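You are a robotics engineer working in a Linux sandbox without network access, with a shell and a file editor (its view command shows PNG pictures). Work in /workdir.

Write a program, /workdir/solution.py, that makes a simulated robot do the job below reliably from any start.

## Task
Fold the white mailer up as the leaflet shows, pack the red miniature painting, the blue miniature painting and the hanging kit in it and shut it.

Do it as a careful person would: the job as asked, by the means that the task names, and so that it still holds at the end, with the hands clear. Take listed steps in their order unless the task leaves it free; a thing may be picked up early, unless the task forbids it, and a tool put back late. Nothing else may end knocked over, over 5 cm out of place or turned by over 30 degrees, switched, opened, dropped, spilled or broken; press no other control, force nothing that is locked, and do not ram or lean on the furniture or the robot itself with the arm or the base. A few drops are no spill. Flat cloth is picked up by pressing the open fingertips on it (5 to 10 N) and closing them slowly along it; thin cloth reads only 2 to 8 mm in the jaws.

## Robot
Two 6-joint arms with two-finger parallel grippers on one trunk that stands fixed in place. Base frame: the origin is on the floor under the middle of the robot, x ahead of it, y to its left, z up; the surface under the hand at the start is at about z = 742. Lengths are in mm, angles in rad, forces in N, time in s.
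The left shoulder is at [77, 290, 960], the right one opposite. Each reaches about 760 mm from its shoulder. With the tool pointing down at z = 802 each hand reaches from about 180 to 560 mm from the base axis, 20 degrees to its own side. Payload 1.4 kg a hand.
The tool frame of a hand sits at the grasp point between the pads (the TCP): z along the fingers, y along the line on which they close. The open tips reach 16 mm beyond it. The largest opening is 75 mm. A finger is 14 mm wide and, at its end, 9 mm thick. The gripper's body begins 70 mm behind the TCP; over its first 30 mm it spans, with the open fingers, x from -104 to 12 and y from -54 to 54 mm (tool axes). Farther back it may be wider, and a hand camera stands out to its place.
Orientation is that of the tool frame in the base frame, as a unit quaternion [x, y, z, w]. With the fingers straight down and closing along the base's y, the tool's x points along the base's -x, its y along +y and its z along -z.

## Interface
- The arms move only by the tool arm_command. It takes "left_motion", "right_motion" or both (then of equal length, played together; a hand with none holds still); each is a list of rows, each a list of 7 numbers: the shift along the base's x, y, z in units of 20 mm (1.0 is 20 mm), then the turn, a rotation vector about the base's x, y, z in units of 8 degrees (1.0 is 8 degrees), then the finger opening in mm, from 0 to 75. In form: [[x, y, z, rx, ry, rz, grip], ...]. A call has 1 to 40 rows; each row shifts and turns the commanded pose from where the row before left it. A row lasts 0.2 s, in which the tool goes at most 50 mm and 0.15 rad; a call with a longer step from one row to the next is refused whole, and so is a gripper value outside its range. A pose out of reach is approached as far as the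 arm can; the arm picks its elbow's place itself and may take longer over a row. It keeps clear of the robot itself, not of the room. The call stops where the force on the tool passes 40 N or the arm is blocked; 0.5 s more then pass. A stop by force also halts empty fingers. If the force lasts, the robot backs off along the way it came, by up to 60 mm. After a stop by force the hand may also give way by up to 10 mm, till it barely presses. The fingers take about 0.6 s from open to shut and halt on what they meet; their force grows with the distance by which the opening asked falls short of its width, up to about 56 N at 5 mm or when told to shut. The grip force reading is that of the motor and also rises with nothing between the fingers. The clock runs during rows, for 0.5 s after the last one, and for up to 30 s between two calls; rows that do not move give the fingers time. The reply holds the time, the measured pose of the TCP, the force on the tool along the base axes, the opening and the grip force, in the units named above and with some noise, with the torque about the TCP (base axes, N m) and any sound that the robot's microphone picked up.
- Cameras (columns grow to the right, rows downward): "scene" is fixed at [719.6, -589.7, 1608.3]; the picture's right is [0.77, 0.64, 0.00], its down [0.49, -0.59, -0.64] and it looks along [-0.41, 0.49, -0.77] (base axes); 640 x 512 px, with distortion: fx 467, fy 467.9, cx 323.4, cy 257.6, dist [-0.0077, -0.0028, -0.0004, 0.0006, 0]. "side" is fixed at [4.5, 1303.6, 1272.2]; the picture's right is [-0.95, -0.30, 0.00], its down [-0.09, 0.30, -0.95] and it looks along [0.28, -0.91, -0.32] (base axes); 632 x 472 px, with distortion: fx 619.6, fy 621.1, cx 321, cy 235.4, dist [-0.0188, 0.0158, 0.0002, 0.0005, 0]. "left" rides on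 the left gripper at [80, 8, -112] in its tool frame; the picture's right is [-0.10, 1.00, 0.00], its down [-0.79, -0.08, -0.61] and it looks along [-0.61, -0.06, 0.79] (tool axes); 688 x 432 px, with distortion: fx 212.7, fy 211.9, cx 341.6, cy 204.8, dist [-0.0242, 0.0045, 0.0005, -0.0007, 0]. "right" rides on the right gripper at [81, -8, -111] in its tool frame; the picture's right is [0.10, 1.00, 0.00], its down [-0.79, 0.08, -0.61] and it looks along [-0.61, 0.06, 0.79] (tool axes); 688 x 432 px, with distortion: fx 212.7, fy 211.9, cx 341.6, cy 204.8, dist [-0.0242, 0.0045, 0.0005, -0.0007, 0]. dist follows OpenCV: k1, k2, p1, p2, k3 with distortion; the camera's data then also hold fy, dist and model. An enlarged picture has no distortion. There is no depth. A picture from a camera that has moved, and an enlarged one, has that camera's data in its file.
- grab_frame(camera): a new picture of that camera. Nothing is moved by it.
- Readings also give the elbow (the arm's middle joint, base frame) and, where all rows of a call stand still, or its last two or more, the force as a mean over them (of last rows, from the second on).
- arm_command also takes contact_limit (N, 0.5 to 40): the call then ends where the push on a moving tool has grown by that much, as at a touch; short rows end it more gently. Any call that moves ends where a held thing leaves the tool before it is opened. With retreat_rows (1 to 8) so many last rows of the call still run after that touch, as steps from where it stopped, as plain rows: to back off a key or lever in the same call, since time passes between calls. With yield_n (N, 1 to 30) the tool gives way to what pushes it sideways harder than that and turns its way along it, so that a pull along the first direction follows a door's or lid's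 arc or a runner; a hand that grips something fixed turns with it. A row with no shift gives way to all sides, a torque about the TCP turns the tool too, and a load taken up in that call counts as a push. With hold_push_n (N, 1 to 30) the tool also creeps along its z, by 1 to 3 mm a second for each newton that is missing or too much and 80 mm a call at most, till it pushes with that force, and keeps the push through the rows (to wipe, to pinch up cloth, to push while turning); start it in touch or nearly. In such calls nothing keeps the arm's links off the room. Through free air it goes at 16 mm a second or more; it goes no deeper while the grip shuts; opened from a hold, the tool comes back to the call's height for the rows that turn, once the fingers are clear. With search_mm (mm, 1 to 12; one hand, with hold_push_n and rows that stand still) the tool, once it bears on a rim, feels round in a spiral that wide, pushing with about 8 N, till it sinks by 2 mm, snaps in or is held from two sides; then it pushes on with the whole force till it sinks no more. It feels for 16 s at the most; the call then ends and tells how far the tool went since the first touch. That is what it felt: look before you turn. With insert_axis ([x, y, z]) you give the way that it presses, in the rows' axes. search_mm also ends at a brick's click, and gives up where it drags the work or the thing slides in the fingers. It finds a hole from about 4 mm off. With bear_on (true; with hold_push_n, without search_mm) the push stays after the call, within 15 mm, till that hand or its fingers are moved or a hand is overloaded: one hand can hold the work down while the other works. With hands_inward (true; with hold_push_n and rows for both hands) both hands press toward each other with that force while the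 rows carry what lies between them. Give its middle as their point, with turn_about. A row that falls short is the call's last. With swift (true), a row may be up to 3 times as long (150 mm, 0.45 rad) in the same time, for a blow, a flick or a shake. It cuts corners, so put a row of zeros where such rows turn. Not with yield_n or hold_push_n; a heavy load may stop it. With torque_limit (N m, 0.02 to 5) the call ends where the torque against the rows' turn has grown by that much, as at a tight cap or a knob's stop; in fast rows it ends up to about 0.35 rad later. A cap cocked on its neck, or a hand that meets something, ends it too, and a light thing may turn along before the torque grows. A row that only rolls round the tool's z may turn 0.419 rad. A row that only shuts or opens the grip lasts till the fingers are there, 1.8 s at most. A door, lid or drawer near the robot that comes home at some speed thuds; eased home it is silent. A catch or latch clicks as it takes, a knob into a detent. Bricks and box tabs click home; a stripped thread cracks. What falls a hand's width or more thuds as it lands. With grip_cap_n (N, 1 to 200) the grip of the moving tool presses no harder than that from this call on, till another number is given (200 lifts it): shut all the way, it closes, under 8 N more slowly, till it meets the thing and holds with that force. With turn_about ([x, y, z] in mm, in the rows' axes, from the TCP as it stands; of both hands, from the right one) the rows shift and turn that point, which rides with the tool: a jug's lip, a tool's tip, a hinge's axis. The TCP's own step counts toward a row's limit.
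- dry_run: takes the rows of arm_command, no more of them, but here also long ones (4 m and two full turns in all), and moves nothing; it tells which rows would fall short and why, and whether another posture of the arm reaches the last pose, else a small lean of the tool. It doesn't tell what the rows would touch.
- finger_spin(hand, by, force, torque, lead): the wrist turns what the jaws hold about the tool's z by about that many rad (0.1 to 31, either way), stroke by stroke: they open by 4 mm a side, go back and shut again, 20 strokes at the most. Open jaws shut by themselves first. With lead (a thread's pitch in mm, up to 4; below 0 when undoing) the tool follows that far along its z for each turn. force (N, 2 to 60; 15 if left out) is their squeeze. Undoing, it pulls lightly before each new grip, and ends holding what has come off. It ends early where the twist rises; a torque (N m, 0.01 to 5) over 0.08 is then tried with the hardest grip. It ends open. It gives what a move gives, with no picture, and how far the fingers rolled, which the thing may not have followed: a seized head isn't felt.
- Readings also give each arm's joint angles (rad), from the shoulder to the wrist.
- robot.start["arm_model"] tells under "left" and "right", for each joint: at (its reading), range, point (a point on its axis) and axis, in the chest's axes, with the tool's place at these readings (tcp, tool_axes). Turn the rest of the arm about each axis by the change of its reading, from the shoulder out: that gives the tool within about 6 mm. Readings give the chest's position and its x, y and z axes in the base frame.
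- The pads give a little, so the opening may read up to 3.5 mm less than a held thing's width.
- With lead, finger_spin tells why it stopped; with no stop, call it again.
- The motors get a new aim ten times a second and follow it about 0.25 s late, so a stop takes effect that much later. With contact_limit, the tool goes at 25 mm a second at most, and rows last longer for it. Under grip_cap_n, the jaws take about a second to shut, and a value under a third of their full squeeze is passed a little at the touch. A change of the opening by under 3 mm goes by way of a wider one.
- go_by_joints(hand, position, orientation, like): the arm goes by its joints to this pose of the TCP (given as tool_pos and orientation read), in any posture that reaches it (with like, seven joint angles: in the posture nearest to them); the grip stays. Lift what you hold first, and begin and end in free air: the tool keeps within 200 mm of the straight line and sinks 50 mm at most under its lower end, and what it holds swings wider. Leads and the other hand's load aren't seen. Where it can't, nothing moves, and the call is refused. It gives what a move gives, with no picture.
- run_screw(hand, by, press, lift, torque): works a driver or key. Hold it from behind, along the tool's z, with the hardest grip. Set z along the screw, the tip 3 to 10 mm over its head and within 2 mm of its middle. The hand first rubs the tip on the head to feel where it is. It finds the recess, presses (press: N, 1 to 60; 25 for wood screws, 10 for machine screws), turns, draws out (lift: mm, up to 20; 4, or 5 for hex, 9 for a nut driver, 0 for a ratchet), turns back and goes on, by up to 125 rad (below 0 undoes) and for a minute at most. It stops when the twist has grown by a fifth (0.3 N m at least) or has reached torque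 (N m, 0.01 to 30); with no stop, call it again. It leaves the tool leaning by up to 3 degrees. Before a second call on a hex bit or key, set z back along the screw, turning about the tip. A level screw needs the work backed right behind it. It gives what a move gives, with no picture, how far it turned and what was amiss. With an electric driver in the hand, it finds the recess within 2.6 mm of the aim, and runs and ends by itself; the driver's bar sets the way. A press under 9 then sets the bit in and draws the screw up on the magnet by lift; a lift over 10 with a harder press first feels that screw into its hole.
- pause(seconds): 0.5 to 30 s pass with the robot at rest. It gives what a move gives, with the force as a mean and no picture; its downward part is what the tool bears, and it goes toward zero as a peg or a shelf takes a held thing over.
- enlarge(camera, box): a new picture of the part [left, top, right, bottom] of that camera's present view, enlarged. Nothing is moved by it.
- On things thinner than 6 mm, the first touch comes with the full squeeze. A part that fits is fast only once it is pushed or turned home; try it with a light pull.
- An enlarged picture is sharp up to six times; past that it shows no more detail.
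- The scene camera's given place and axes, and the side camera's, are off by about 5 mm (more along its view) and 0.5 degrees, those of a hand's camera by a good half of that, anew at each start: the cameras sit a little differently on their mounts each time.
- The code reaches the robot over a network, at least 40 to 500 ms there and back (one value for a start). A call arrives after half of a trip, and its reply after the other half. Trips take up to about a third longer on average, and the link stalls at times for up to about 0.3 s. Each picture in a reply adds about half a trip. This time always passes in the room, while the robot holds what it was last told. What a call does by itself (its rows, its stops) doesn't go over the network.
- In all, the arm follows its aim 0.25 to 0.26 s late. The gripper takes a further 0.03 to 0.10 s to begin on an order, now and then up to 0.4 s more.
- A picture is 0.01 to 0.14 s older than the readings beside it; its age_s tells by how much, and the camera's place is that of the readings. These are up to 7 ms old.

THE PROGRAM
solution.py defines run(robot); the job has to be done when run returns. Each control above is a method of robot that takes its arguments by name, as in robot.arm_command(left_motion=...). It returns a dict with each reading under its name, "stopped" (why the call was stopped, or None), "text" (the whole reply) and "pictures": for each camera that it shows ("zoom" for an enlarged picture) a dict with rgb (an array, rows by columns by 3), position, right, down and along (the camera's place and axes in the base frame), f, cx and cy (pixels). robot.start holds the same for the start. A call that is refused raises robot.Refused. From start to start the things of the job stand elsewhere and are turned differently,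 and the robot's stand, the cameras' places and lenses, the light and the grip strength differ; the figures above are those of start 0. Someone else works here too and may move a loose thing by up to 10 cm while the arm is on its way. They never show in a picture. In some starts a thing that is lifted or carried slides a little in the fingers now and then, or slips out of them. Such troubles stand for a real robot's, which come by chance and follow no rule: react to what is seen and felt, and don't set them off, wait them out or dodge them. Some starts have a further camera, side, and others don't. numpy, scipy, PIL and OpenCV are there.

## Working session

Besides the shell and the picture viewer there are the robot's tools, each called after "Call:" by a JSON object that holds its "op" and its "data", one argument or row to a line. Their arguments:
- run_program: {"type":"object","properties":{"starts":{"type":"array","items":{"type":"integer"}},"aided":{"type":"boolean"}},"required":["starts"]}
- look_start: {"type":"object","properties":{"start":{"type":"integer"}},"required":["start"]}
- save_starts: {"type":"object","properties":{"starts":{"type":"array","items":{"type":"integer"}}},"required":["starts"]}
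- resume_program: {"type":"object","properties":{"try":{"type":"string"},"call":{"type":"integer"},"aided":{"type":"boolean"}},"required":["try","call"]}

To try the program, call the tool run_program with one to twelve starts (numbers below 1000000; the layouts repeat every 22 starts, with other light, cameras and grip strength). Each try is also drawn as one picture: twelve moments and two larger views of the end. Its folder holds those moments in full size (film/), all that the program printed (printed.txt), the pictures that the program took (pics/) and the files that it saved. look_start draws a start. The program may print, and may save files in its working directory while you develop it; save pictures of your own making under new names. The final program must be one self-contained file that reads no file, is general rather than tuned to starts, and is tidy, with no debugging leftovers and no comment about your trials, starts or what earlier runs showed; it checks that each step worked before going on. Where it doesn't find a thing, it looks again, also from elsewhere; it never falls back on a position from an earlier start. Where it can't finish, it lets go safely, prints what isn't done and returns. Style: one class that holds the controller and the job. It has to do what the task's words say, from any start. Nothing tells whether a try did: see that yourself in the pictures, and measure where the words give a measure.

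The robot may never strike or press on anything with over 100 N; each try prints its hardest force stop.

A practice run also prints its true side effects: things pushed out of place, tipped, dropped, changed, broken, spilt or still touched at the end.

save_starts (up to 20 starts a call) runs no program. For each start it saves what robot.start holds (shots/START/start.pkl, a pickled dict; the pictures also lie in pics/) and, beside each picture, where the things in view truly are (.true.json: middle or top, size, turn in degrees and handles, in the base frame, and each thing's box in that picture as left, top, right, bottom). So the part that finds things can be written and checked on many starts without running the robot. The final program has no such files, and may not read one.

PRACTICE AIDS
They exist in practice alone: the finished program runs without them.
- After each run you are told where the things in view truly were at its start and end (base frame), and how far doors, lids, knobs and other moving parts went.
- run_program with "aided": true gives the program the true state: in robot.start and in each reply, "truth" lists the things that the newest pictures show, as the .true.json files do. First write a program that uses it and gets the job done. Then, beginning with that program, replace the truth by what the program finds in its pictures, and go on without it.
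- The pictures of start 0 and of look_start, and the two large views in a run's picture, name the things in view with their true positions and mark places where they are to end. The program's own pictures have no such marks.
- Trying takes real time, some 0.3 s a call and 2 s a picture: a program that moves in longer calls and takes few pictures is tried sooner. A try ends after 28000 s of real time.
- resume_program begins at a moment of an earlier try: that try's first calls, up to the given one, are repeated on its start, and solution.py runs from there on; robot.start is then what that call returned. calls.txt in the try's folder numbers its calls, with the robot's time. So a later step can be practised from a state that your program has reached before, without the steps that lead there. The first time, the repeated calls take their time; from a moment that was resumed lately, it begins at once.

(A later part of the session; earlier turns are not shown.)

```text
truly, at the end (base frame, mm): white mailer middle [345.0, 4.0, 743.0], turned -91.0 degrees; red miniature painting middle [353.0, 7.0, 753.0], turned -90.0 degrees; white mailer inside top [349.0, 4.0, 745.0], turned -91.0 degrees; blue miniature painting middle [353.0, 11.0, 769.0], turned -89.0 degrees; hanging kit middle [356.0, 2.0, 785.0], turned 89.0 degrees; white mailer left wall top middle [347.0, 95.0, 817.0], turned to 89.7 degrees (shut 90.0, open 0.0); white mailer right wall top middle [343.0, -86.0, 816.0], turned to 90.9 degrees (shut 90.0, open 0.0); white mailer left outer wall middle [347.0, 98.0, 780.0], turned to 89.6 degrees (shut 90.0, open 0.0); white mailer left back ear middle [379.0, 94.0, 779.0], turned to 89.5 degrees (shut 90.0, open 0.0); white mailer left inner wall middle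 [347.0, 91.0, 781.0], turned to 89.7 degrees (shut 90.0, open 0.0); white mailer left lid wing middle [352.0, 80.0, 788.0], turned to 102.8 degrees (shut 90.0, open 0.0); white mailer left front ear middle [314.0, 95.0, 780.0], turned to 89.5 degrees (shut 90.0, open 0.0); white mailer right outer wall middle [343.0, -89.0, 780.0], turned to 89.6 degrees (shut 90.0, open 0.0); white mailer right back ear middle [376.0, -86.0, 779.0], turned to 89.5 degrees (shut 90.0, open 0.0); white mailer right inner wall middle [343.0, -82.0, 780.0], turned to 88.5 degrees (shut 90.0, open 0.0); white mailer right lid wing middle [349.0, -73.0, 788.0], turned to 100.9 degrees (shut 90.0, open 0.0)
truly, parts that move: white mailer left front ear turns from 90 (shut) to 0 (open) degrees: -0 at the start, -37.8 to 172 on the way, 89.5 at the end; white mailer right outer wall turns from 90 (shut) to 0 (open) degrees: -0 at the start, -0.1 to 90.4 on the way, 89.6 at the end; white mailer right wall top turns from 90 (shut) to 0 (open) degrees: 0 at the start, 0 to 99.4 on the way, 90.9 at the end; white mailer right front ear turns from 90 (shut) to 0 (open) degrees: -0 at the start, -37.8 to 172 on the way, 89.5 at the end; white mailer right inner wall turns from 90 (shut) to 0 (open) degrees: 0 at the start, 0 to 110.2 on the way, 88.5 at the end; white mailer front wall turns from 90 (shut) to 0 (open) degrees: 0 at the start, 0 to 150.9 on the way, 87.3 at the end; white mailer right back ear turns from 90 (shut) to 0 (open) degrees: 0 at the start, -40 to 171.3 on the way, 89.5 at the end; white mailer left outer wall turns from 90 (shut) to 0 (open) degrees: -0 at the start, -0 to 90.5 on the way, 89.6 at the end
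The mailer is folded, packed and shut.

start 215: the program ran to its end; ended at 1036 s after 452 calls; force stops 0; side effects: none; picture: runs/112_start215/film.png
truly, at the start (base frame, mm): white mailer middle [456.0, 80.0, 743.0], turned -29.0 degrees; red miniature painting middle [352.0, 419.0, 750.0], turned -137.0 degrees; white mailer inside top [457.0, 84.0, 745.0], turned -29.0 degrees; blue miniature painting middle [466.0, 361.0, 750.0], turned -19.0 degrees; hanging kit middle [458.0, -335.0, 750.0], turned 44.0 degrees; white mailer left front ear middle [310.0, 57.0, 743.0], turned to -0.0 degrees (shut 90.0, open 0.0); white mailer left inner wall middle [273.0, 182.0, 743.0], turned to 0.0 degrees (shut 90.0, open 0.0); white mailer left wall top middle [307.0, 163.0, 743.0], turned to 0.0 degrees (shut 90.0, open 0.0); white mailer front wall middle [410.0, -1.0, 743.0], turned to 0.0 degrees (shut 90.0, open 0.0); white mailer left back ear middle [400.0, 216.0, 743.0], turned to 0.0 degrees (shut 90.0, open 0.0); white mailer left outer wall middle [342.0, 144.0, 743.0], turned to -0.0 degrees (shut 90.0, open 0.0); white mailer left lid wing middle [450.0, 294.0, 743.0], turned to 0.0 degrees (shut 90.0, open 0.0); white mailer back wall middle [501.0, 161.0, 743.0], turned to -0.0 degrees (shut 90.0, open 0.0); white mailer right front ear middle [511.0, -56.0, 743.0], turned to -0.0 degrees (shut 90.0, open 0.0); white mailer lid middle [546.0, 241.0, 743.0], turned to -0.0 degrees (shut 90.0, open 0.0); white mailer right outer wall middle [569.0, 17.0, 743.0], turned to -0.0 degrees (shut 90.0, open 0.0)
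truly, at the end (base frame, mm): white mailer middle [349.0, 5.0, 743.0], turned -92.0 degrees; red miniature painting middle [360.0, 17.0, 753.0], turned 88.0 degrees; white mailer inside top [353.0, 5.0, 745.0], turned -92.0 degrees; blue miniature painting middle [362.0, 13.0, 769.0], turned -92.0 degrees; hanging kit middle [364.0, 6.0, 785.0], turned 87.0 degrees; white mailer left wall top middle [353.0, 95.0, 816.0], turned to 90.5 degrees (shut 90.0, open 0.0); white mailer right wall top middle [346.0, -85.0, 816.0], turned to 91.4 degrees (shut 90.0, open 0.0); white mailer left outer wall middle [353.0, 99.0, 780.0], turned to 89.6 degrees (shut 90.0, open 0.0); white mailer left back ear middle [386.0, 94.0, 780.0], turned to 89.5 degrees (shut 90.0, open 0.0); white mailer left inner wall middle [353.0, 92.0, 781.0], turned to 89.0 degrees (shut 90.0, open 0.0); white mailer left front ear middle [320.0, 97.0, 780.0], turned to 89.5 degrees (shut 90.0, open 0.0); white mailer left lid wing middle [360.0, 82.0, 787.0], turned to 100.4 degrees (shut 90.0, open 0.0); white mailer right outer wall middle [346.0, -88.0, 780.0], turned to 89.6 degrees (shut 90.0, open 0.0); white mailer right back ear middle [379.0, -86.0, 780.0], turned to 89.5 degrees (shut 90.0, open 0.0); white mailer right inner wall middle [346.0, -81.0, 780.0], turned to 88.0 degrees (shut 90.0, open 0.0); white mailer right lid wing middle [354.0, -72.0, 787.0], turned to 100.8 degrees (shut 90.0, open 0.0)
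truly, parts that move: white mailer left front ear turns from 90 (shut) to 0 (open) degrees: -0 at the start, -33.6 to 172 on the way, 89.5 at the end; white mailer left inner wall turns from 90 (shut) to 0 (open) degrees: 0 at the start, -0.1 to 101.9 on the way, 89 at the end; white mailer left wall top turns from 90 (shut) to 0 (open) degrees: 0 at the start, -0.1 to 99.7 on the way, 90.5 at the end; white mailer front wall turns from 90 (shut) to 0 (open) degrees: 0 at the start, 0 to 149.8 on the way, 87 at the end; white mailer left back ear turns from 90 (shut) to 0 (open) degrees: 0 at the start, -29.6 to 168.8 on the way, 89.5 at the end; white mailer left outer wall turns from 90 (shut) to 0 (open) degrees: -0 at the start, -0 to 90.5 on the way, 89.6 at the end; white mailer left lid wing turns from 90 (shut) to 0 (open) degrees: 0 at the start, -0.2 to 172 on the way, 100.4 at the end; white mailer back wall turns from 90 (shut) to 0 (open) degrees: -0 at the start, -0 to 148.6 on the way, 86.7 at the end
The mailer is folded, packed and shut.

start 216: the program ran to its end; ended at 1318 s after 529 calls; force stops 3, the hardest at 40 N; side effects: none; picture: runs/112_start216/film.png
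truly, at the start (base frame, mm): white mailer middle [413.0, 8.0, 744.0], turned -85.0 degrees; red miniature painting middle [258.0, 377.0, 750.0], turned 145.0 degrees; white mailer inside top [417.0, 9.0, 745.0], turned -85.0 degrees; blue miniature painting middle [290.0, 258.0, 750.0], turned 162.0 degrees; hanging kit middle [423.0, -422.0, 750.0], turned -80.0 degrees; white mailer right front ear middle [332.0, -115.0, 744.0], turned to 0.3 degrees (shut 90.0, open 0.0); white mailer front wall middle [321.0, 0.0, 744.0], turned to 0.1 degrees (shut 90.0, open 0.0); white mailer right outer wall middle [425.0, -121.0, 744.0], turned to 0.0 degrees (shut 90.0, open 0.0); white mailer left front ear middle [312.0, 115.0, 744.0], turned to 0.3 degrees (shut 90.0, open 0.0); white mailer right wall top middle [428.0, -161.0, 744.0], turned to 0.0 degrees (shut 90.0, open 0.0); white mailer left outer wall middle [401.0, 138.0, 744.0], turned to 0.1 degrees (shut 90.0, open 0.0); white mailer right inner wall middle [432.0, -200.0, 744.0], turned to 0.1 degrees (shut 90.0, open 0.0); white mailer left wall top middle [398.0, 177.0, 744.0], turned to -0.0 degrees (shut 90.0, open 0.0); white mailer left inner wall middle [394.0, 216.0, 744.0], turned to 0.0 degrees (shut 90.0, open 0.0); white mailer right back ear middle [515.0, -98.0, 744.0], turned to 0.3 degrees (shut 90.0, open 0.0); white mailer left back ear middle [494.0, 131.0, 744.0], turned to 0.4 degrees (shut 90.0, open 0.0)
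truly, at the end (base frame, mm): white mailer middle [349.0, -9.0, 743.0], turned -94.0 degrees; red miniature painting middle [361.0, -1.0, 753.0], turned 87.0 degrees; white mailer inside top [353.0, -10.0, 745.0], turned -94.0 degrees; blue miniature painting middle [362.0, 1.0, 769.0], turned 86.0 degrees; hanging kit middle [357.0, -13.0, 785.0], turned 87.0 degrees; white mailer left wall top middle [355.0, 80.0, 817.0], turned to 81.0 degrees (shut 90.0, open 0.0); white mailer right wall top middle [342.0, -99.0, 817.0], turned to 80.1 degrees (shut 90.0, open 0.0); white mailer left outer wall middle [355.0, 84.0, 780.0], turned to 89.7 degrees (shut 90.0, open 0.0); white mailer right outer wall middle [342.0, -103.0, 780.0], turned to 89.7 degrees (shut 90.0, open 0.0); white mailer left back ear middle [387.0, 78.0, 779.0], turned to 89.5 degrees (shut 90.0, open 0.0); white mailer left inner wall middle [355.0, 77.0, 782.0], turned to 98.3 degrees (shut 90.0, open 0.0); white mailer right back ear middle [374.0, -102.0, 779.0], turned to 89.5 degrees (shut 90.0, open 0.0); white mailer left front ear middle [322.0, 83.0, 780.0], turned to 89.5 degrees (shut 90.0, open 0.0); white mailer left lid wing middle [358.0, 67.0, 788.0], turned to 101.7 degrees (shut 90.0, open 0.0); white mailer right inner wall middle [343.0, -96.0, 782.0], turned to 99.2 degrees (shut 90.0, open 0.0); white mailer right lid wing middle [347.0, -86.0, 788.0], turned to 101.8 degrees (shut 90.0, open 0.0)
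truly, parts that move: white mailer right front ear turns from 90 (shut) to 0 (open) degrees: 0.3 at the start, -53.9 to 172 on the way, 89.5 at the end; white mailer front wall turns from 90 (shut) to 0 (open) degrees: 0.1 at the start, -0.1 to 155.3 on the way, 87.3 at the end; white mailer right outer wall turns from 90 (shut) to 0 (open) degrees: 0 at the start, -0.2 to 90.5 on the way, 89.7 at the end; white mailer left front ear turns from 90 (shut) to 0 (open) degrees: 0.3 at the start, -53.9 to 172 on the way, 89.5 at the end; white mailer right wall top turns from 90 (shut) to 0 (open) degrees: 0 at the start, -0.1 to 99.2 on the way, 80.1 at the end; white mailer left outer wall turns from 90 (shut) to 0 (open) degrees: 0.1 at the start, 0 to 90.5 on the way, 89.7 at the end; white mailer right inner wall turns from 90 (shut) to 0 (open) degrees: 0.1 at the start, 0 to 110.2 on the way, 99.2 at the end; white mailer left wall top turns from 90 (shut) to 0 (open) degrees: -0 at the start, -0.4 to 99.1 on the way, 81 at the end
The mailer is folded, packed and shut.

start 217: the program ran to its end; ended at 1213 s after 501 calls; force stops 0; side effects: none; picture: runs/112_start217/film.png
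truly, at the start (base frame, mm): white mailer middle [489.0, -56.0, 743.0], turned -124.0 degrees; red miniature painting middle [448.0, 184.0, 750.0], turned 155.0 degrees; white mailer inside top [492.0, -58.0, 745.0], turned -124.0 degrees; blue miniature painting middle [528.0, 294.0, 750.0], turned 8.0 degrees; hanging kit middle [430.0, -381.0, 750.0], turned 102.0 degrees; white mailer right front ear middle [348.0, -100.0, 743.0], turned to -0.0 degrees (shut 90.0, open 0.0); white mailer right wall top middle [393.0, -197.0, 743.0], turned to 0.0 degrees (shut 90.0, open 0.0); white mailer right outer wall middle [415.0, -164.0, 743.0], turned to -0.0 degrees (shut 90.0, open 0.0); white mailer right inner wall middle [371.0, -229.0, 743.0], turned to 0.0 degrees (shut 90.0, open 0.0); white mailer front wall middle [412.0, -4.0, 743.0], turned to 0.0 degrees (shut 90.0, open 0.0); white mailer left front ear middle [478.0, 91.0, 743.0], turned to -0.0 degrees (shut 90.0, open 0.0); white mailer right back ear middle [499.0, -203.0, 743.0], turned to 0.0 degrees (shut 90.0, open 0.0); white mailer back wall middle [566.0, -109.0, 743.0], turned to -0.0 degrees (shut 90.0, open 0.0); white mailer left outer wall middle [562.0, 51.0, 743.0], turned to -0.0 degrees (shut 90.0, open 0.0); white mailer right lid wing middle [579.0, -250.0, 743.0], turned to 0.0 degrees (shut 90.0, open 0.0); white mailer left wall top middle [584.0, 84.0, 743.0], turned to 0.0 degrees (shut 90.0, open 0.0)
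truly, at the end (base frame, mm): white mailer middle [344.0, -6.0, 743.0], turned -94.0 degrees; red miniature painting middle [355.0, -8.0, 753.0], turned 87.0 degrees; white mailer inside top [348.0, -7.0, 745.0], turned -94.0 degrees; blue miniature painting middle [356.0, -5.0, 769.0], turned -94.0 degrees; hanging kit middle [355.0, -9.0, 785.0], turned 86.0 degrees; white mailer right wall top middle [339.0, -97.0, 817.0], turned to 89.2 degrees (shut 90.0, open 0.0); white mailer left wall top middle [350.0, 84.0, 816.0], turned to 92.9 degrees (shut 90.0, open 0.0); white mailer right back ear middle [371.0, -98.0, 780.0], turned to 89.5 degrees (shut 90.0, open 0.0); white mailer right outer wall middle [338.0, -100.0, 780.0], turned to 89.6 degrees (shut 90.0, open 0.0); white mailer left outer wall middle [350.0, 87.0, 780.0], turned to 89.6 degrees (shut 90.0, open 0.0); white mailer right inner wall middle [339.0, -93.0, 781.0], turned to 90.3 degrees (shut 90.0, open 0.0); white mailer left back ear middle [383.0, 81.0, 780.0], turned to 89.5 degrees (shut 90.0, open 0.0); white mailer right lid wing middle [346.0, -83.0, 788.0], turned to 101.0 degrees (shut 90.0, open 0.0); white mailer left inner wall middle [350.0, 80.0, 780.0], turned to 86.6 degrees (shut 90.0, open 0.0); white mailer left front ear middle [317.0, 86.0, 780.0], turned to 89.5 degrees (shut 90.0, open 0.0); white mailer left lid wing middle [355.0, 69.0, 788.0], turned to 102.6 degrees (shut 90.0, open 0.0)
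truly, parts that move: white mailer right front ear turns from 90 (shut) to 0 (open) degrees: -0 at the start, -42.2 to 172 on the way, 89.5 at the end; white mailer right wall top turns from 90 (shut) to 0 (open) degrees: 0 at the start, -0.1 to 98 on the way, 89.2 at the end; white mailer right outer wall turns from 90 (shut) to 0 (open) degrees: -0 at the start, -0 to 90.4 on the way, 89.6 at the end; white mailer right inner wall turns from 90 (shut) to 0 (open) degrees: 0 at the start, 0 to 105.7 on the way, 90.3 at the end; white mailer front wall turns from 90 (shut) to 0 (open) degrees: 0 at the start, 0 to 152 on the way, 86.9 at the end; white mailer left front ear turns from 90 (shut) to 0 (open) degrees: -0 at the start, -42.2 to 172 on the way, 89.5 at the end; white mailer right back ear turns from 90 (shut) to 0 (open) degrees: 0 at the start, -33.9 to 170.2 on the way, 89.5 at the end; white mailer back wall turns from 90 (shut) to 0 (open) degrees: -0 at the start, -0 to 149.6 on the way, 87.6 at the end
The mailer is folded, packed and shut.

start 218: the program ran to its end; ended at 1223 s after 512 calls; force stops 0; side effects: none; picture: runs/112_start218/film.png
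truly, at the start (base frame, mm): white mailer middle [463.0, -53.0, 743.0], turned -119.0 degrees; red miniature painting middle [303.0, 219.0, 750.0], turned 108.0 degrees; white mailer inside top [466.0, -54.0, 745.0], turned -119.0 degrees; blue miniature painting middle [277.0, 378.0, 750.0], turned 79.0 degrees; hanging kit middle [255.0, -371.0, 750.0], turned -37.0 degrees; white mailer left front ear middle [438.0, 93.0, 743.0], turned to -0.0 degrees (shut 90.0, open 0.0); white mailer front wall middle [382.0, -8.0, 743.0], turned to 0.0 degrees (shut 90.0, open 0.0); white mailer right front ear middle [327.0, -109.0, 743.0], turned to -0.0 degrees (shut 90.0, open 0.0); white mailer right outer wall middle [400.0, -166.0, 743.0], turned to -0.0 degrees (shut 90.0, open 0.0); white mailer left outer wall middle [526.0, 61.0, 743.0], turned to -0.0 degrees (shut 90.0, open 0.0); white mailer right wall top middle [380.0, -201.0, 743.0], turned to 0.0 degrees (shut 90.0, open 0.0); white mailer left wall top middle [545.0, 96.0, 743.0], turned to 0.0 degrees (shut 90.0, open 0.0); white mailer right inner wall middle [361.0, -235.0, 743.0], turned to 0.0 degrees (shut 90.0, open 0.0); white mailer left inner wall middle [564.0, 130.0, 743.0], turned to 0.0 degrees (shut 90.0, open 0.0); white mailer right back ear middle [487.0, -198.0, 743.0], turned to 0.0 degrees (shut 90.0, open 0.0); white mailer left back ear middle [599.0, 4.0, 743.0], turned to 0.0 degrees (shut 90.0, open 0.0)
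truly, at the end (base frame, mm): white mailer middle [354.0, -7.0, 743.0], turned -96.0 degrees; red miniature painting middle [363.0, 3.0, 753.0], turned 87.0 degrees; white mailer inside top [358.0, -7.0, 745.0], turned -96.0 degrees; blue miniature painting middle [365.0, 2.0, 769.0], turned -96.0 degrees; hanging kit middle [366.0, -14.0, 785.0], turned -95.0 degrees; white mailer left wall top middle [364.0, 83.0, 817.0], turned to 86.3 degrees (shut 90.0, open 0.0); white mailer right wall top middle [345.0, -96.0, 817.0], turned to 89.1 degrees (shut 90.0, open 0.0); white mailer left outer wall middle [364.0, 86.0, 780.0], turned to 89.6 degrees (shut 90.0, open 0.0); white mailer left inner wall middle [363.0, 79.0, 781.0], turned to 93.2 degrees (shut 90.0, open 0.0); white mailer right outer wall middle [345.0, -100.0, 780.0], turned to 89.6 degrees (shut 90.0, open 0.0); white mailer left front ear middle [331.0, 86.0, 780.0], turned to 89.5 degrees (shut 90.0, open 0.0); white mailer left back ear middle [396.0, 80.0, 780.0], turned to 89.5 degrees (shut 90.0, open 0.0); white mailer right back ear middle [378.0, -100.0, 780.0], turned to 89.5 degrees (shut 90.0, open 0.0); white mailer left lid wing middle [369.0, 69.0, 788.0], turned to 100.8 degrees (shut 90.0, open 0.0); white mailer right inner wall middle [345.0, -93.0, 781.0], turned to 90.3 degrees (shut 90.0, open 0.0); white mailer right lid wing middle [353.0, -84.0, 787.0], turned to 100.7 degrees (shut 90.0, open 0.0)
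truly, parts that move: white mailer left front ear turns from 90 (shut) to 0 (open) degrees: -0 at the start, -40.3 to 172 on the way, 89.5 at the end; white mailer front wall turns from 90 (shut) to 0 (open) degrees: 0 at the start, 0 to 151.5 on the way, 87.9 at the end; white mailer right front ear turns from 90 (shut) to 0 (open) degrees: -0 at the start, -40.3 to 172 on the way, 89.5 at the end; white mailer right outer wall turns from 90 (shut) to 0 (open) degrees: -0 at the start, -0 to 90.4 on the way, 89.6 at the end; white mailer left outer wall turns from 90 (shut) to 0 (open) degrees: -0 at the start, -0 to 90.5 on the way, 89.6 at the end; white mailer right wall top turns from 90 (shut) to 0 (open) degrees: 0 at the start, -0.1 to 99.4 on the way, 89.1 at the end; white mailer left wall top turns from 90 (shut) to 0 (open) degrees: 0 at the start, -0.1 to 99.1 on the way, 86.3 at the end; white mailer right inner wall turns from 90 (shut) to 0 (open) degrees: 0 at the start, -0.1 to 100.6 on the way, 90.3 at the end
The mailer is folded, packed and shut.

start 219: the program ran to its end; ended at 1183 s after 490 calls; force stops 0; side effects: none; picture: runs/112_start219/film.png
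truly, at the start (base frame, mm): white mailer middle [391.0, -56.0, 744.0], turned -76.0 degrees; red miniature painting middle [299.0, 245.0, 750.0], turned -73.0 degrees; white mailer inside top [395.0, -55.0, 745.0], turned -76.0 degrees; blue miniature painting middle [521.0, 195.0, 750.0], turned 3.0 degrees; hanging kit middle [399.0, -405.0, 750.0], turned 133.0 degrees; white mailer left inner wall middle [342.0, 147.0, 744.0], turned to 0.0 degrees (shut 90.0, open 0.0); white mailer left wall top middle [352.0, 109.0, 743.0], turned to 0.0 degrees (shut 90.0, open 0.0); white mailer left outer wall middle [361.0, 70.0, 744.0], turned to -0.0 degrees (shut 90.0, open 0.0); white mailer left front ear middle [275.0, 35.0, 744.0], turned to -0.0 degrees (shut 90.0, open 0.0); white mailer left back ear middle [453.0, 78.0, 744.0], turned to 0.0 degrees (shut 90.0, open 0.0); white mailer right front ear middle [329.0, -189.0, 744.0], turned to -0.0 degrees (shut 90.0, open 0.0); white mailer front wall middle [301.0, -78.0, 744.0], turned to 0.0 degrees (shut 90.0, open 0.0); white mailer right outer wall middle [422.0, -182.0, 744.0], turned to 0.0 degrees (shut 90.0, open 0.0); white mailer right wall top middle [431.0, -221.0, 744.0], turned to -0.0 degrees (shut 90.0, open 0.0); white mailer back wall middle [482.0, -34.0, 744.0], turned to 0.0 degrees (shut 90.0, open 0.0); white mailer left lid wing middle [545.0, 93.0, 744.0], turned to -0.0 degrees (shut 90.0, open 0.0)
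truly, at the end (base frame, mm): white mailer middle [338.0, -7.0, 743.0], turned -94.0 degrees; red miniature painting middle [350.0, -4.0, 753.0], turned -92.0 degrees; white mailer inside top [342.0, -7.0, 745.0], turned -94.0 degrees; blue miniature painting middle [350.0, -3.0, 769.0], turned -94.0 degrees; hanging kit middle [351.0, -11.0, 785.0], turned -95.0 degrees; white mailer left wall top middle [344.0, 83.0, 816.0], turned to 93.0 degrees (shut 90.0, open 0.0); white mailer right wall top middle [332.0, -97.0, 817.0], turned to 86.2 degrees (shut 90.0, open 0.0); white mailer left outer wall middle [344.0, 87.0, 780.0], turned to 89.6 degrees (shut 90.0, open 0.0); white mailer left back ear middle [376.0, 81.0, 779.0], turned to 89.5 degrees (shut 90.0, open 0.0); white mailer left inner wall middle [344.0, 79.0, 780.0], turned to 86.4 degrees (shut 90.0, open 0.0); white mailer left front ear middle [311.0, 85.0, 780.0], turned to 89.5 degrees (shut 90.0, open 0.0); white mailer left lid wing middle [349.0, 69.0, 788.0], turned to 101.2 degrees (shut 90.0, open 0.0); white mailer right outer wall middle [332.0, -100.0, 780.0], turned to 89.6 degrees (shut 90.0, open 0.0); white mailer right back ear middle [364.0, -99.0, 779.0], turned to 89.5 degrees (shut 90.0, open 0.0); white mailer right inner wall middle [332.0, -93.0, 781.0], turned to 93.2 degrees (shut 90.0, open 0.0); white mailer right lid wing middle [338.0, -84.0, 788.0], turned to 101.2 degrees (shut 90.0, open 0.0)
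truly, parts that move: white mailer left inner wall turns from 90 (shut) to 0 (open) degrees: 0 at the start, 0 to 110.5 on the way, 86.4 at the end; white mailer left wall top turns from 90 (shut) to 0 (open) degrees: 0 at the start, 0 to 99.9 on the way, 93 at the end; white mailer left outer wall turns from 90 (shut) to 0 (open) degrees: -0 at the start, -0.7 to 90.4 on the way, 89.6 at the end; white mailer left front ear turns from 90 (shut) to 0 (open) degrees: -0 at the start, -52.4 to 172 on the way, 89.5 at the end; white mailer left back ear turns from 90 (shut) to 0 (open) degrees: 0 at the start, -40.2 to 164.6 on the way, 89.5 at the end; white mailer right front ear turns from 90 (shut) to 0 (open) degrees: -0 at the start, -52.4 to 172 on the way, 89.5 at the end; white mailer front wall turns from 90 (shut) to 0 (open) degrees: 0 at the start, 0 to 154.9 on the way, 87.5 at the end; white mailer right outer wall turns from 90 (shut) to 0 (open) degrees: 0 at the start, 0 to 90.4 on the way, 89.6 at the end
The mailer is folded, packed and shut.

start 220: the program ran to its end; ended at 1073 s after 503 calls; force stops 0; side effects: none; picture: runs/112_start220/film.png
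truly, at the start (base frame, mm): white mailer middle [410.0, -20.0, 743.0], turned -155.0 degrees; red miniature painting middle [297.0, 303.0, 750.0], turned -125.0 degrees; white mailer inside top [412.0, -24.0, 745.0], turned -155.0 degrees; blue miniature painting middle [364.0, 187.0, 750.0], turned -174.0 degrees; hanging kit middle [272.0, -393.0, 750.0], turned -174.0 degrees; white mailer front wall middle [371.0, 64.0, 743.0], turned to 0.0 degrees (shut 90.0, open 0.0); white mailer right front ear middle [267.0, 15.0, 743.0], turned to -0.0 degrees (shut 90.0, open 0.0); white mailer left front ear middle [477.0, 111.0, 743.0], turned to -0.0 degrees (shut 90.0, open 0.0); white mailer right back ear middle [344.0, -152.0, 743.0], turned to 0.0 degrees (shut 90.0, open 0.0); white mailer right wall top middle [256.0, -91.0, 743.0], turned to 0.0 degrees (shut 90.0, open 0.0); white mailer right outer wall middle [292.0, -75.0, 743.0], turned to -0.0 degrees (shut 90.0, open 0.0); white mailer right inner wall middle [220.0, -108.0, 743.0], turned to 0.0 degrees (shut 90.0, open 0.0); white mailer right lid wing middle [388.0, -233.0, 743.0], turned to 0.0 degrees (shut 90.0, open 0.0); white mailer back wall middle [449.0, -105.0, 743.0], turned to -0.0 degrees (shut 90.0, open 0.0); white mailer left outer wall middle [528.0, 34.0, 743.0], turned to -0.0 degrees (shut 90.0, open 0.0); white mailer lid middle [487.0, -188.0, 743.0], turned to -0.0 degrees (shut 90.0, open 0.0)
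truly, at the end (base frame, mm): white mailer middle [358.0, 11.0, 743.0], turned -89.0 degrees; red miniature painting middle [365.0, 15.0, 753.0], turned 93.0 degrees; white mailer inside top [362.0, 11.0, 745.0], turned -89.0 degrees; blue miniature painting middle [365.0, 15.0, 769.0], turned 90.0 degrees; hanging kit middle [368.0, 10.0, 785.0], turned 93.0 degrees; white mailer left wall top middle [356.0, 101.0, 816.0], turned to 91.6 degrees (shut 90.0, open 0.0); white mailer right wall top middle [361.0, -79.0, 817.0], turned to 88.5 degrees (shut 90.0, open 0.0); white mailer left outer wall middle [356.0, 104.0, 780.0], turned to 89.6 degrees (shut 90.0, open 0.0); white mailer left back ear middle [389.0, 102.0, 779.0], turned to 89.5 degrees (shut 90.0, open 0.0); white mailer left inner wall middle [356.0, 97.0, 780.0], turned to 87.8 degrees (shut 90.0, open 0.0); white mailer right outer wall middle [361.0, -83.0, 780.0], turned to 89.6 degrees (shut 90.0, open 0.0); white mailer left front ear middle [323.0, 100.0, 780.0], turned to 89.5 degrees (shut 90.0, open 0.0); white mailer left lid wing middle [362.0, 88.0, 788.0], turned to 101.3 degrees (shut 90.0, open 0.0); white mailer right back ear middle [393.0, -79.0, 779.0], turned to 89.5 degrees (shut 90.0, open 0.0); white mailer right inner wall middle [360.0, -76.0, 781.0], turned to 91.0 degrees (shut 90.0, open 0.0); white mailer right front ear middle [327.0, -80.0, 780.0], turned to 89.5 degrees (shut 90.0, open 0.0)
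truly, parts that move: white mailer front wall turns from 90 (shut) to 0 (open) degrees: 0 at the start, 0 to 150.4 on the way, 86.5 at the end; white mailer right front ear turns from 90 (shut) to 0 (open) degrees: -0 at the start, -36.1 to 172 on the way, 89.5 at the end; white mailer left front ear turns from 90 (shut) to 0 (open) degrees: -0 at the start, -36.1 to 172 on the way, 89.5 at the end; white mailer right back ear turns from 90 (shut) to 0 (open) degrees: 0 at the start, -44.7 to 172 on the way, 89.5 at the end; white mailer right wall top turns from 90 (shut) to 0 (open) degrees: 0 at the start, 0 to 99.3 on the way, 88.5 at the end; white mailer right outer wall turns from 90 (shut) to 0 (open) degrees: -0 at the start, -0 to 90.5 on the way, 89.6 at the end; white mailer right inner wall turns from 90 (shut) to 0 (open) degrees: 0 at the start, 0 to 106.6 on the way, 91 at the end; white mailer right lid wing turns from 90 (shut) to 0 (open) degrees: 0 at the start, 0 to 172 on the way, 100.5 at the end
The mailer is folded, packed and shut.
```

View /workdir/runs/112_start216/film.png

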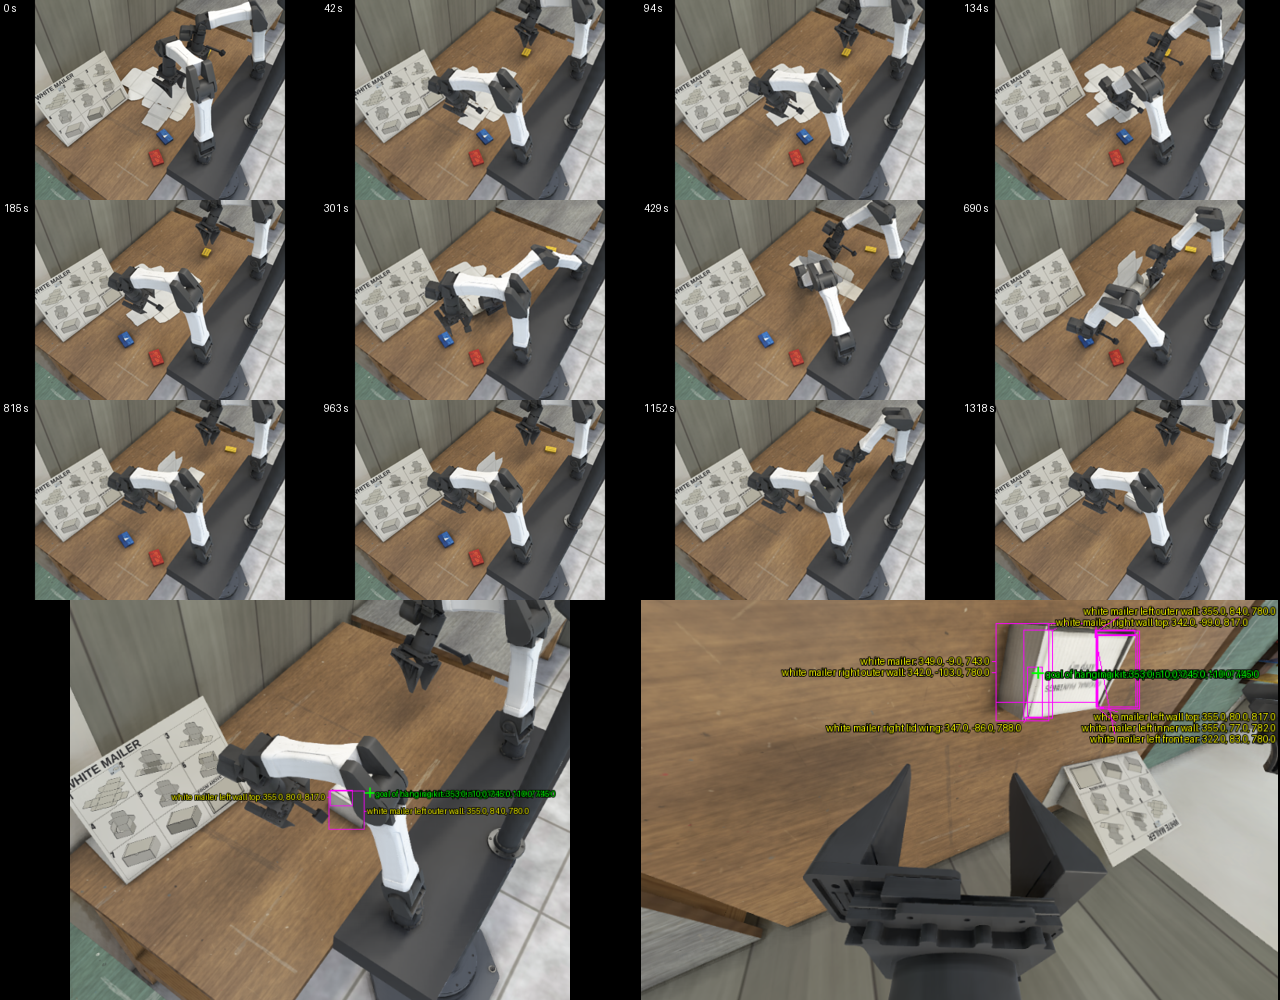

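```bash
cd /workdir; cat dev/x111.py | head -5; grep -n "class D" -A140 dev/x111.py | head -220; cat dev/rl.sh; ls runs | tail -40
```

```text
import sys; sys.path.insert(0,'/workdir/dev')
from h import *
class D(Dev):
    REP=0
    def tr(s,tag=''):
3:class D(Dev):
4-    REP=0
5-    def tr(s,tag=''):
6-        L=s.things.get('leaflet')
7-        if L: P=room(L)@flat(0,-96.5)
8-        Q=inv(s.box)@s.where('left')
9-        print(f'  [{s.reading["time"]:.0f}]',tag,'box',unflat(s.tb),*(('leaf',unflat(P),'corner',carry(inv(s.tb)@P,(210,0,0))[:2]) if L else ()),{sh(k):v for k,v in s.tang.items() if abs(v)>1.2},'tip',carry(Q,(0,0,16)).round(),'w',s.reading['left_width'],s.reading['left_finger_force'],np.array(s.reading['left_ft_force']).round())
10-    def shot(s,tag):
11-        s.picture('left',tag); s.tr(tag)
12-    def local(s):
13-        v=s.picture('left','hover'); f=s.locate_camera(v)
14-        print('   hover fit',f is not None)
15-        if f: 
16-            new=v['pose']@inv(f[0]); print('   shift',(inv(s.box)@new)[:3,3],np.degrees(unrot(inv(s.box)@new))); s.box=new
17-        s.tr('hover'); return v
18-def run(robot): main(robot,job,cls=D)
19-def job(d):
20-    for h in HANDS: d.anchor(h)
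21-    views=d.view_blank([((190, 400, 220), 0, 20, 0)])
22-    leaflet=d.search_leaflet(views); rel=inv(d.box)@leaflet
23-    print(unflat(rel),carry(rel,(210,0,0)))
24-    def at(p,lean,pitch,roll,frame=np.eye(4)):
25-        x,y,z=carry(d.box@frame,p); return d.aim('left',(-x,y,z),lean,pitch,roll)
26-    d.travel({'left':(at((-105,120,70),10,22,0),75)}); d.local()
27-    g=at((-112,180,8),15,35,0)
28-    d.travel({'left':(up(30)@g,0)})
29-    d.move({'left':[up(-6)@g]},step=10); d.shot('touch')
30-    d.move({'left':Stop(g,None,(0,0,-12))},step=10); d.shot('press12')
31-    d.call('pause',seconds=2); d.shot('wait')
32-    d.move({'left':[g,up(40)@g]}); d.travel({'left':(at((-105,120,70),10,22,0),75)}); d.shot('after')
for d in /workdir/runs/$1_*; do echo "== $d"; sed 's/array//g; s/; the commanded.*//; s/(the readings.*//' $d/log.txt | grep -v calibrated | cut -c1-170 | head -${2:-40}; done
104_start150
104_start194
105_start106
105_start18
105_start194
105_start40
105_start62
105_start84
106_start18
106_start194
106_start40
106_start62
106_start84
107_start62
108_start194
108_start62
108_start84
109_start194
109_start62
109_start84
110_start106
110_start128
110_start172
110_start18
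110_start194
110_start40
111_start194
111_start4
112_start209
112_start210
112_start211
112_start212
112_start213
112_start214
112_start215
112_start216
112_start217
112_start218
112_start219
112_start220
```

```bash
cd /workdir; cat runs/111_start4/log.txt | cut -c1-220 | head -30; ls runs/111_start4 runs/111_start4/pics runs/111_start4/film; ls runs | grep -E "start(4|26|48|70|92|114|136|158)$"; cat dev/h.py
```

```text
   calibrated 2 [0.3 0.1] [  3.9 473.1   5.6]
[-276.4  183.3   -0.3] [-66.4 182.3   0. ]
   hover fit True
   shift [3.9 0.9 4.2] [ 0.5 -0.6  1.2]
  [11] hover box [  8. 478.   5.] leaf [-283.3  636.7    4. ] corner [-66.4 179.9] {'L': 1.3} tip [-110.  121.   59.] w 75.3 0.0 [-12.   3.  -1.]
  [14] touch box [ 13. 494.   8.] leaf [-284.9  643.     6. ] corner [-64.4 181.7] {'L': 1.3} tip [-110.  186.   15.] w 0.0 37.4 [-1.  0.  3.]
   !! 15 stopped in row 11 (left hand): the arm was blocked (hand on something outside); the commanded pose is now the measured one []
  [18] press12 box [ 13. 496.   9.] leaf [-286.9  642.     6. ] corner [-63.7 180.2] {'L': 1.4} tip [-108.  187.   20.] w 0.0 37.0 [-2.  1.  0.]
  [21] wait box [ 13. 499.  10.] leaf [-291.9  641.     6. ] corner [-66.1 178.2] {'L': 1.5} tip [-109.  185.   18.] w 0.0 36.6 [-2.  0.  0.]
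  [25] after box [ 10. 498.  10.] {'L': 1.4} tip [-107.  119.   63.] w 75.0 0.1 [ 6. -1. -2.]
runs/111_start4:
calls.txt
data.pkl
film
film.png
log.txt
pics
printed.txt
solution.py

runs/111_start4/film:
00_0s.png
01_0s.png
02_4s.png
03_4s.png
04_11s.png
05_11s.png
06_18s.png
07_18s.png
08_24s.png
09_24s.png
10_25s.png
11_25s.png

runs/111_start4/pics:
000_left.json
000_left.png
000_right.json
000_right.png
000_scene.json
000_scene.png
000_side.json
000_side.png
004_left.json
004_left.png
005_right.json
005_right.png
006_scene.json
006_scene.png
008_left.json
008_left.png
009_right.json
009_right.png
012_left.json
012_left.png
015_left.json
015_left.png
018_left.json
018_left.png
020_left.json
020_left.png
025_left.json
025_left.png
084_start26
089_start48
090_start4
091_start4
092_start4
093_start4
096_start4
099_start26
111_start4
import sys,os,glob,pickle,subprocess
sys.path.insert(0,'/workdir/dev')
from sol import *
np.set_printoptions(precision=1,suppress=True,linewidth=170)
NAMES={'front wall':'front','back wall':'back','lid flap':'flap','tuck flap':'flap','lid':'lid'}
def pname(n):
    n=n.replace('white mailer','').strip()
    return NAMES.get(n,n.replace('outer wall','outer').replace('inner wall','inner').replace('wall top','top').replace('lid wing','wing'))
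def sh(n): return {'front':'F','back':'B','lid':'L','flap':'T'}.get(n,''.join(w[0] for w in n.split()))
def room(t): return inv(ROOM)@pose(spin('z',t['yaw']),[*t['centre'][:2],742])
class Dev(Packer):
    clicks=0
    KEEP=('robot','out','pics','marks')
    def __init__(s,robot,resume=None):
        s.out=open('log.txt','w',buffering=1);sys.stdout=s.out;s.pics=[];s.marks={}
        if resume:
            run,name=resume;f=glob.glob(f'/workdir/runs/{run:03d}_*/marks.pkl' if isinstance(run,int) else f'/workdir/runs/{run}*/marks.pkl')[0]
            s.marks=pickle.load(open(f,'rb'));s.__dict__.update(pickle.loads(s.marks[name]));s.robot=robot
            if not isinstance(s.adrift,set): s.adrift=set(HANDS)
            old=dict(s.reading);s.reading.update({k:v for k,v in robot.start.items() if k!='pictures'})
            print('resumed',name,s.n,[norm(np.subtract(old[h+'_tool_pos'],s.reading[h+'_tool_pos'])).round(1) for h in HANDS])
            s.marks={k:v for k,v in s.marks.items() if pickle.loads(v)['n']<=s.n}
        else:
            super().__init__(robot);s.cams=list(robot.start['pictures']);s.n=0;s.tb=None;s.tang={}
    def rebase(s,n):
        s.n=n;s.adrift=set(HANDS);s.grip={h:75 for h in HANDS};s.command={h:s.read_pose(h) for h in HANDS};s.look()
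    def mark(s,name):
        s.marks[name]=pickle.dumps({k:v for k,v in s.__dict__.items() if k not in s.KEEP});print(f'== {name} call {s.n} t={s.reading["time"]}')
        pickle.dump(s.marks,open('marks.pkl','wb'))
    def call(s,control,**a):
        r=super().call(control,**a);s.n+=1;s.last=r if control!='grab_frame' else None
        extra=[l for l in r.get('text','').split('\n') if any(w in l for w in('sound','short by','hear','click','thud'))]
        if control!='dry_run' and (r.get('stopped') or extra): print('   !!',s.n,r.get('stopped'),extra)
        if r.get('truth'):
            t=r['truth'];s.seen={pname(x['name']):x['now'] for x in t if 'now' in x};s.tang.update(s.seen)
            for x in t:
                if x['name']=='white mailer': s.tb=room(x);s.tilt=x['tilt']
            s.things={x['name']:x for x in t}
        return r
    def picture(s,camera,tag=''):
        v=super().picture(camera)
        s.pics.append(dict({k:x for k,x in v.items() if k!='colour'},tag=tag or getattr(s,'tag',''),tb=s.tb,tang=dict(s.tang),seen=getattr(s,'seen',{}),things=getattr(s,'things',{}),box=s.box,bend=dict(s.bend),hands={h:(s.where(h),s.reading[h+'_width']) for h in HANDS}))
        return v
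    def note(s,*w):
        if w[0]=='reply': return
        if w[0]=='seen':
            f=w[1];s.pics[-1]['exp']=w[2]
            if s.tb is None: return print(f'   seen ev{f.evidence:.0f} s{f.share:.2f}',unflat(f.box).round(),*[f'{sh(k)}:{f.bend[k]:.0f}' for k in {'back':0,**w[2]}])
            e=unflat(inv(getattr(s,'gauge',np.eye(4))@s.tb)@f.box);bad=[f'{sh(k)}{s.tang[k]:.0f}:{f.bend[k]-s.tang[k]:+.0f}' for k in PANELS if k in s.tang and abs(f.bend[k]-s.tang[k])>(2.5 if k=='back' else 8)]
            if bad or max(abs(e))>3 or f.share<.42: print(f'   SEEN L{s.nl} ev{f.evidence:.0f} s{f.share:.2f}',e.round(),*bad)
            return
        if len(w)==1 and isinstance(w[0],str):
            if getattr(s,'REP',1): s.rep(w[0])
            return s.see(w[0],**getattr(s,'K',dict(X=(0,0,60),size=560)))
        if len(w)==2 and isinstance(w[1],str) and w[1] in HANDS: return s.rep(w[0],[w[1]])
        print('  ',*[round(x,2) if isinstance(x,float) else x for x in w])
    def zoom(s,cam='scene',X=(40,0,50),size=400,tag=''):
        if not hasattr(s,'fixed'): s.fixed={}
        if cam not in s.fixed: s.fixed[cam]={k:x for k,x in Packer.picture(s,cam).items() if k not in('colour',)}
        p=s.fixed[cam];X=carry(s.box,X);u=s.project(p,X);w=size*p['f']/norm(X-p['pose'][:3,3])/2
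        H,W=p['rgb'].shape[:2];h=w*H/W;u=np.clip(u,[w,h],[W-w,H-h])
        r=s.call('enlarge',camera=cam,box=[int(b) for b in(u[0]-w,u[1]-h,u[0]+w,u[1]+h)])
        s.pics.append(dict(rgb=list(r['pictures'].values())[0]['rgb'],tag=tag,camera=cam+'z'));s.tr(tag)
    def close_up(s,cam,tag):
        if not hasattr(s,'fixed'): s.fixed={}
        if cam not in s.fixed: s.fixed[cam]={k:x for k,x in Packer.picture(s,cam).items() if k not in('colour',)}
        p=s.fixed[cam];X=carry(s.box,(0,50,40));u=s.project(p,X);w=680*p['f']/norm(X-p['pose'][:3,3])/2
        H,W=p['rgb'].shape[:2];h=w*H/W;u=np.clip(u,[w,h],[W-w,H-h])
        r=s.call('enlarge',camera=cam,box=[int(b) for b in(u[0]-w,u[1]-h,u[0]+w,u[1]+h)])
        v=dict(list(r['pictures'].values())[0],camera=cam)
        v['pose']=inv(ROOM)@pose(Rotation.from_matrix(np.array([v['right'],v['down'],v['along']]).T).as_matrix(),v['position'])
        s.pics.append(dict(v,tag=tag,tb=s.tb,tang=dict(s.tang),seen=getattr(s,'seen',{}),things=getattr(s,'things',{}),box=s.box,bend=dict(s.bend)))
    def tr(s,tag=''):
        if s.tb is None: return
        print(f'    #{len(s.pics)-1} {tag}',*[f'{sh(k)}={v:.0f}'+('' if k in s.seen else '?') for k,v in s.tang.items() if abs(v)>=1],'| dM',unflat(inv(s.box)@getattr(s,'gauge',np.eye(4))@s.tb),f'tilt{s.tilt}' if s.tilt else '')
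    def see(s,tag='',cam='side',**k):
        if cam=='side' and 'side' not in getattr(s,'cams',['side']): cam='scene'
        if getattr(s,'BLIND',0) and tag!='look': return s.tr(tag)
        old=dict(s.tang)
        if cam in('side','scene'):
            s.zoom(cam,tag=tag,**k);ch={sh(k):(old[k],v) for k,v in s.tang.items() if abs(v-old.get(k,v))>4}
            if ch: print('STALE',ch)
        else: s.picture(cam,tag);s.tr(tag)
    def rep(s,tag='',hands=HANDS):
        o=[]
        for h in hands:
            P=inv(s.box)@s.where(h);R=(ROOM@s.box)[:3,:3].T
            o.append(f"{h[0]}:{carry(P,(0,0,16))} l{np.degrees(np.arctan2(-SIGN[h]*P[0,2],-P[2,2])):.0f} p{np.degrees(np.arcsin(P[1,2])):.0f} F{R@np.array(s.reading[h+'_ft_force'])} w{s.reading[h+'_width']}")
        print(f"[{s.reading['time']:.0f}] {tag}",*o)
    def sync(s):
        if s.tb is not None: s.gauge=s.box@inv(s.tb)

    def look(s,expected,hands=HANDS):
        s.nl=getattr(s,'nl',0)+1;s.tag=f'L{s.nl} look';s.exp=dict(expected)
        try: super().look(expected,hands)
        finally: s.tag=''
        if s.tb is not None: s.tr('look')

    def save(s):
        pickle.dump(dict(pics=s.pics,gauge=getattr(s,'gauge',None),errors=s.errors),open('data.pkl','wb'));s.out.flush()
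def main(robot,job,resume=None,cls=Dev):
    d=cls(robot,resume)
    try: job(d)
    except Exception:
        import traceback;traceback.print_exc(file=d.out)
    finally: d.save()
```

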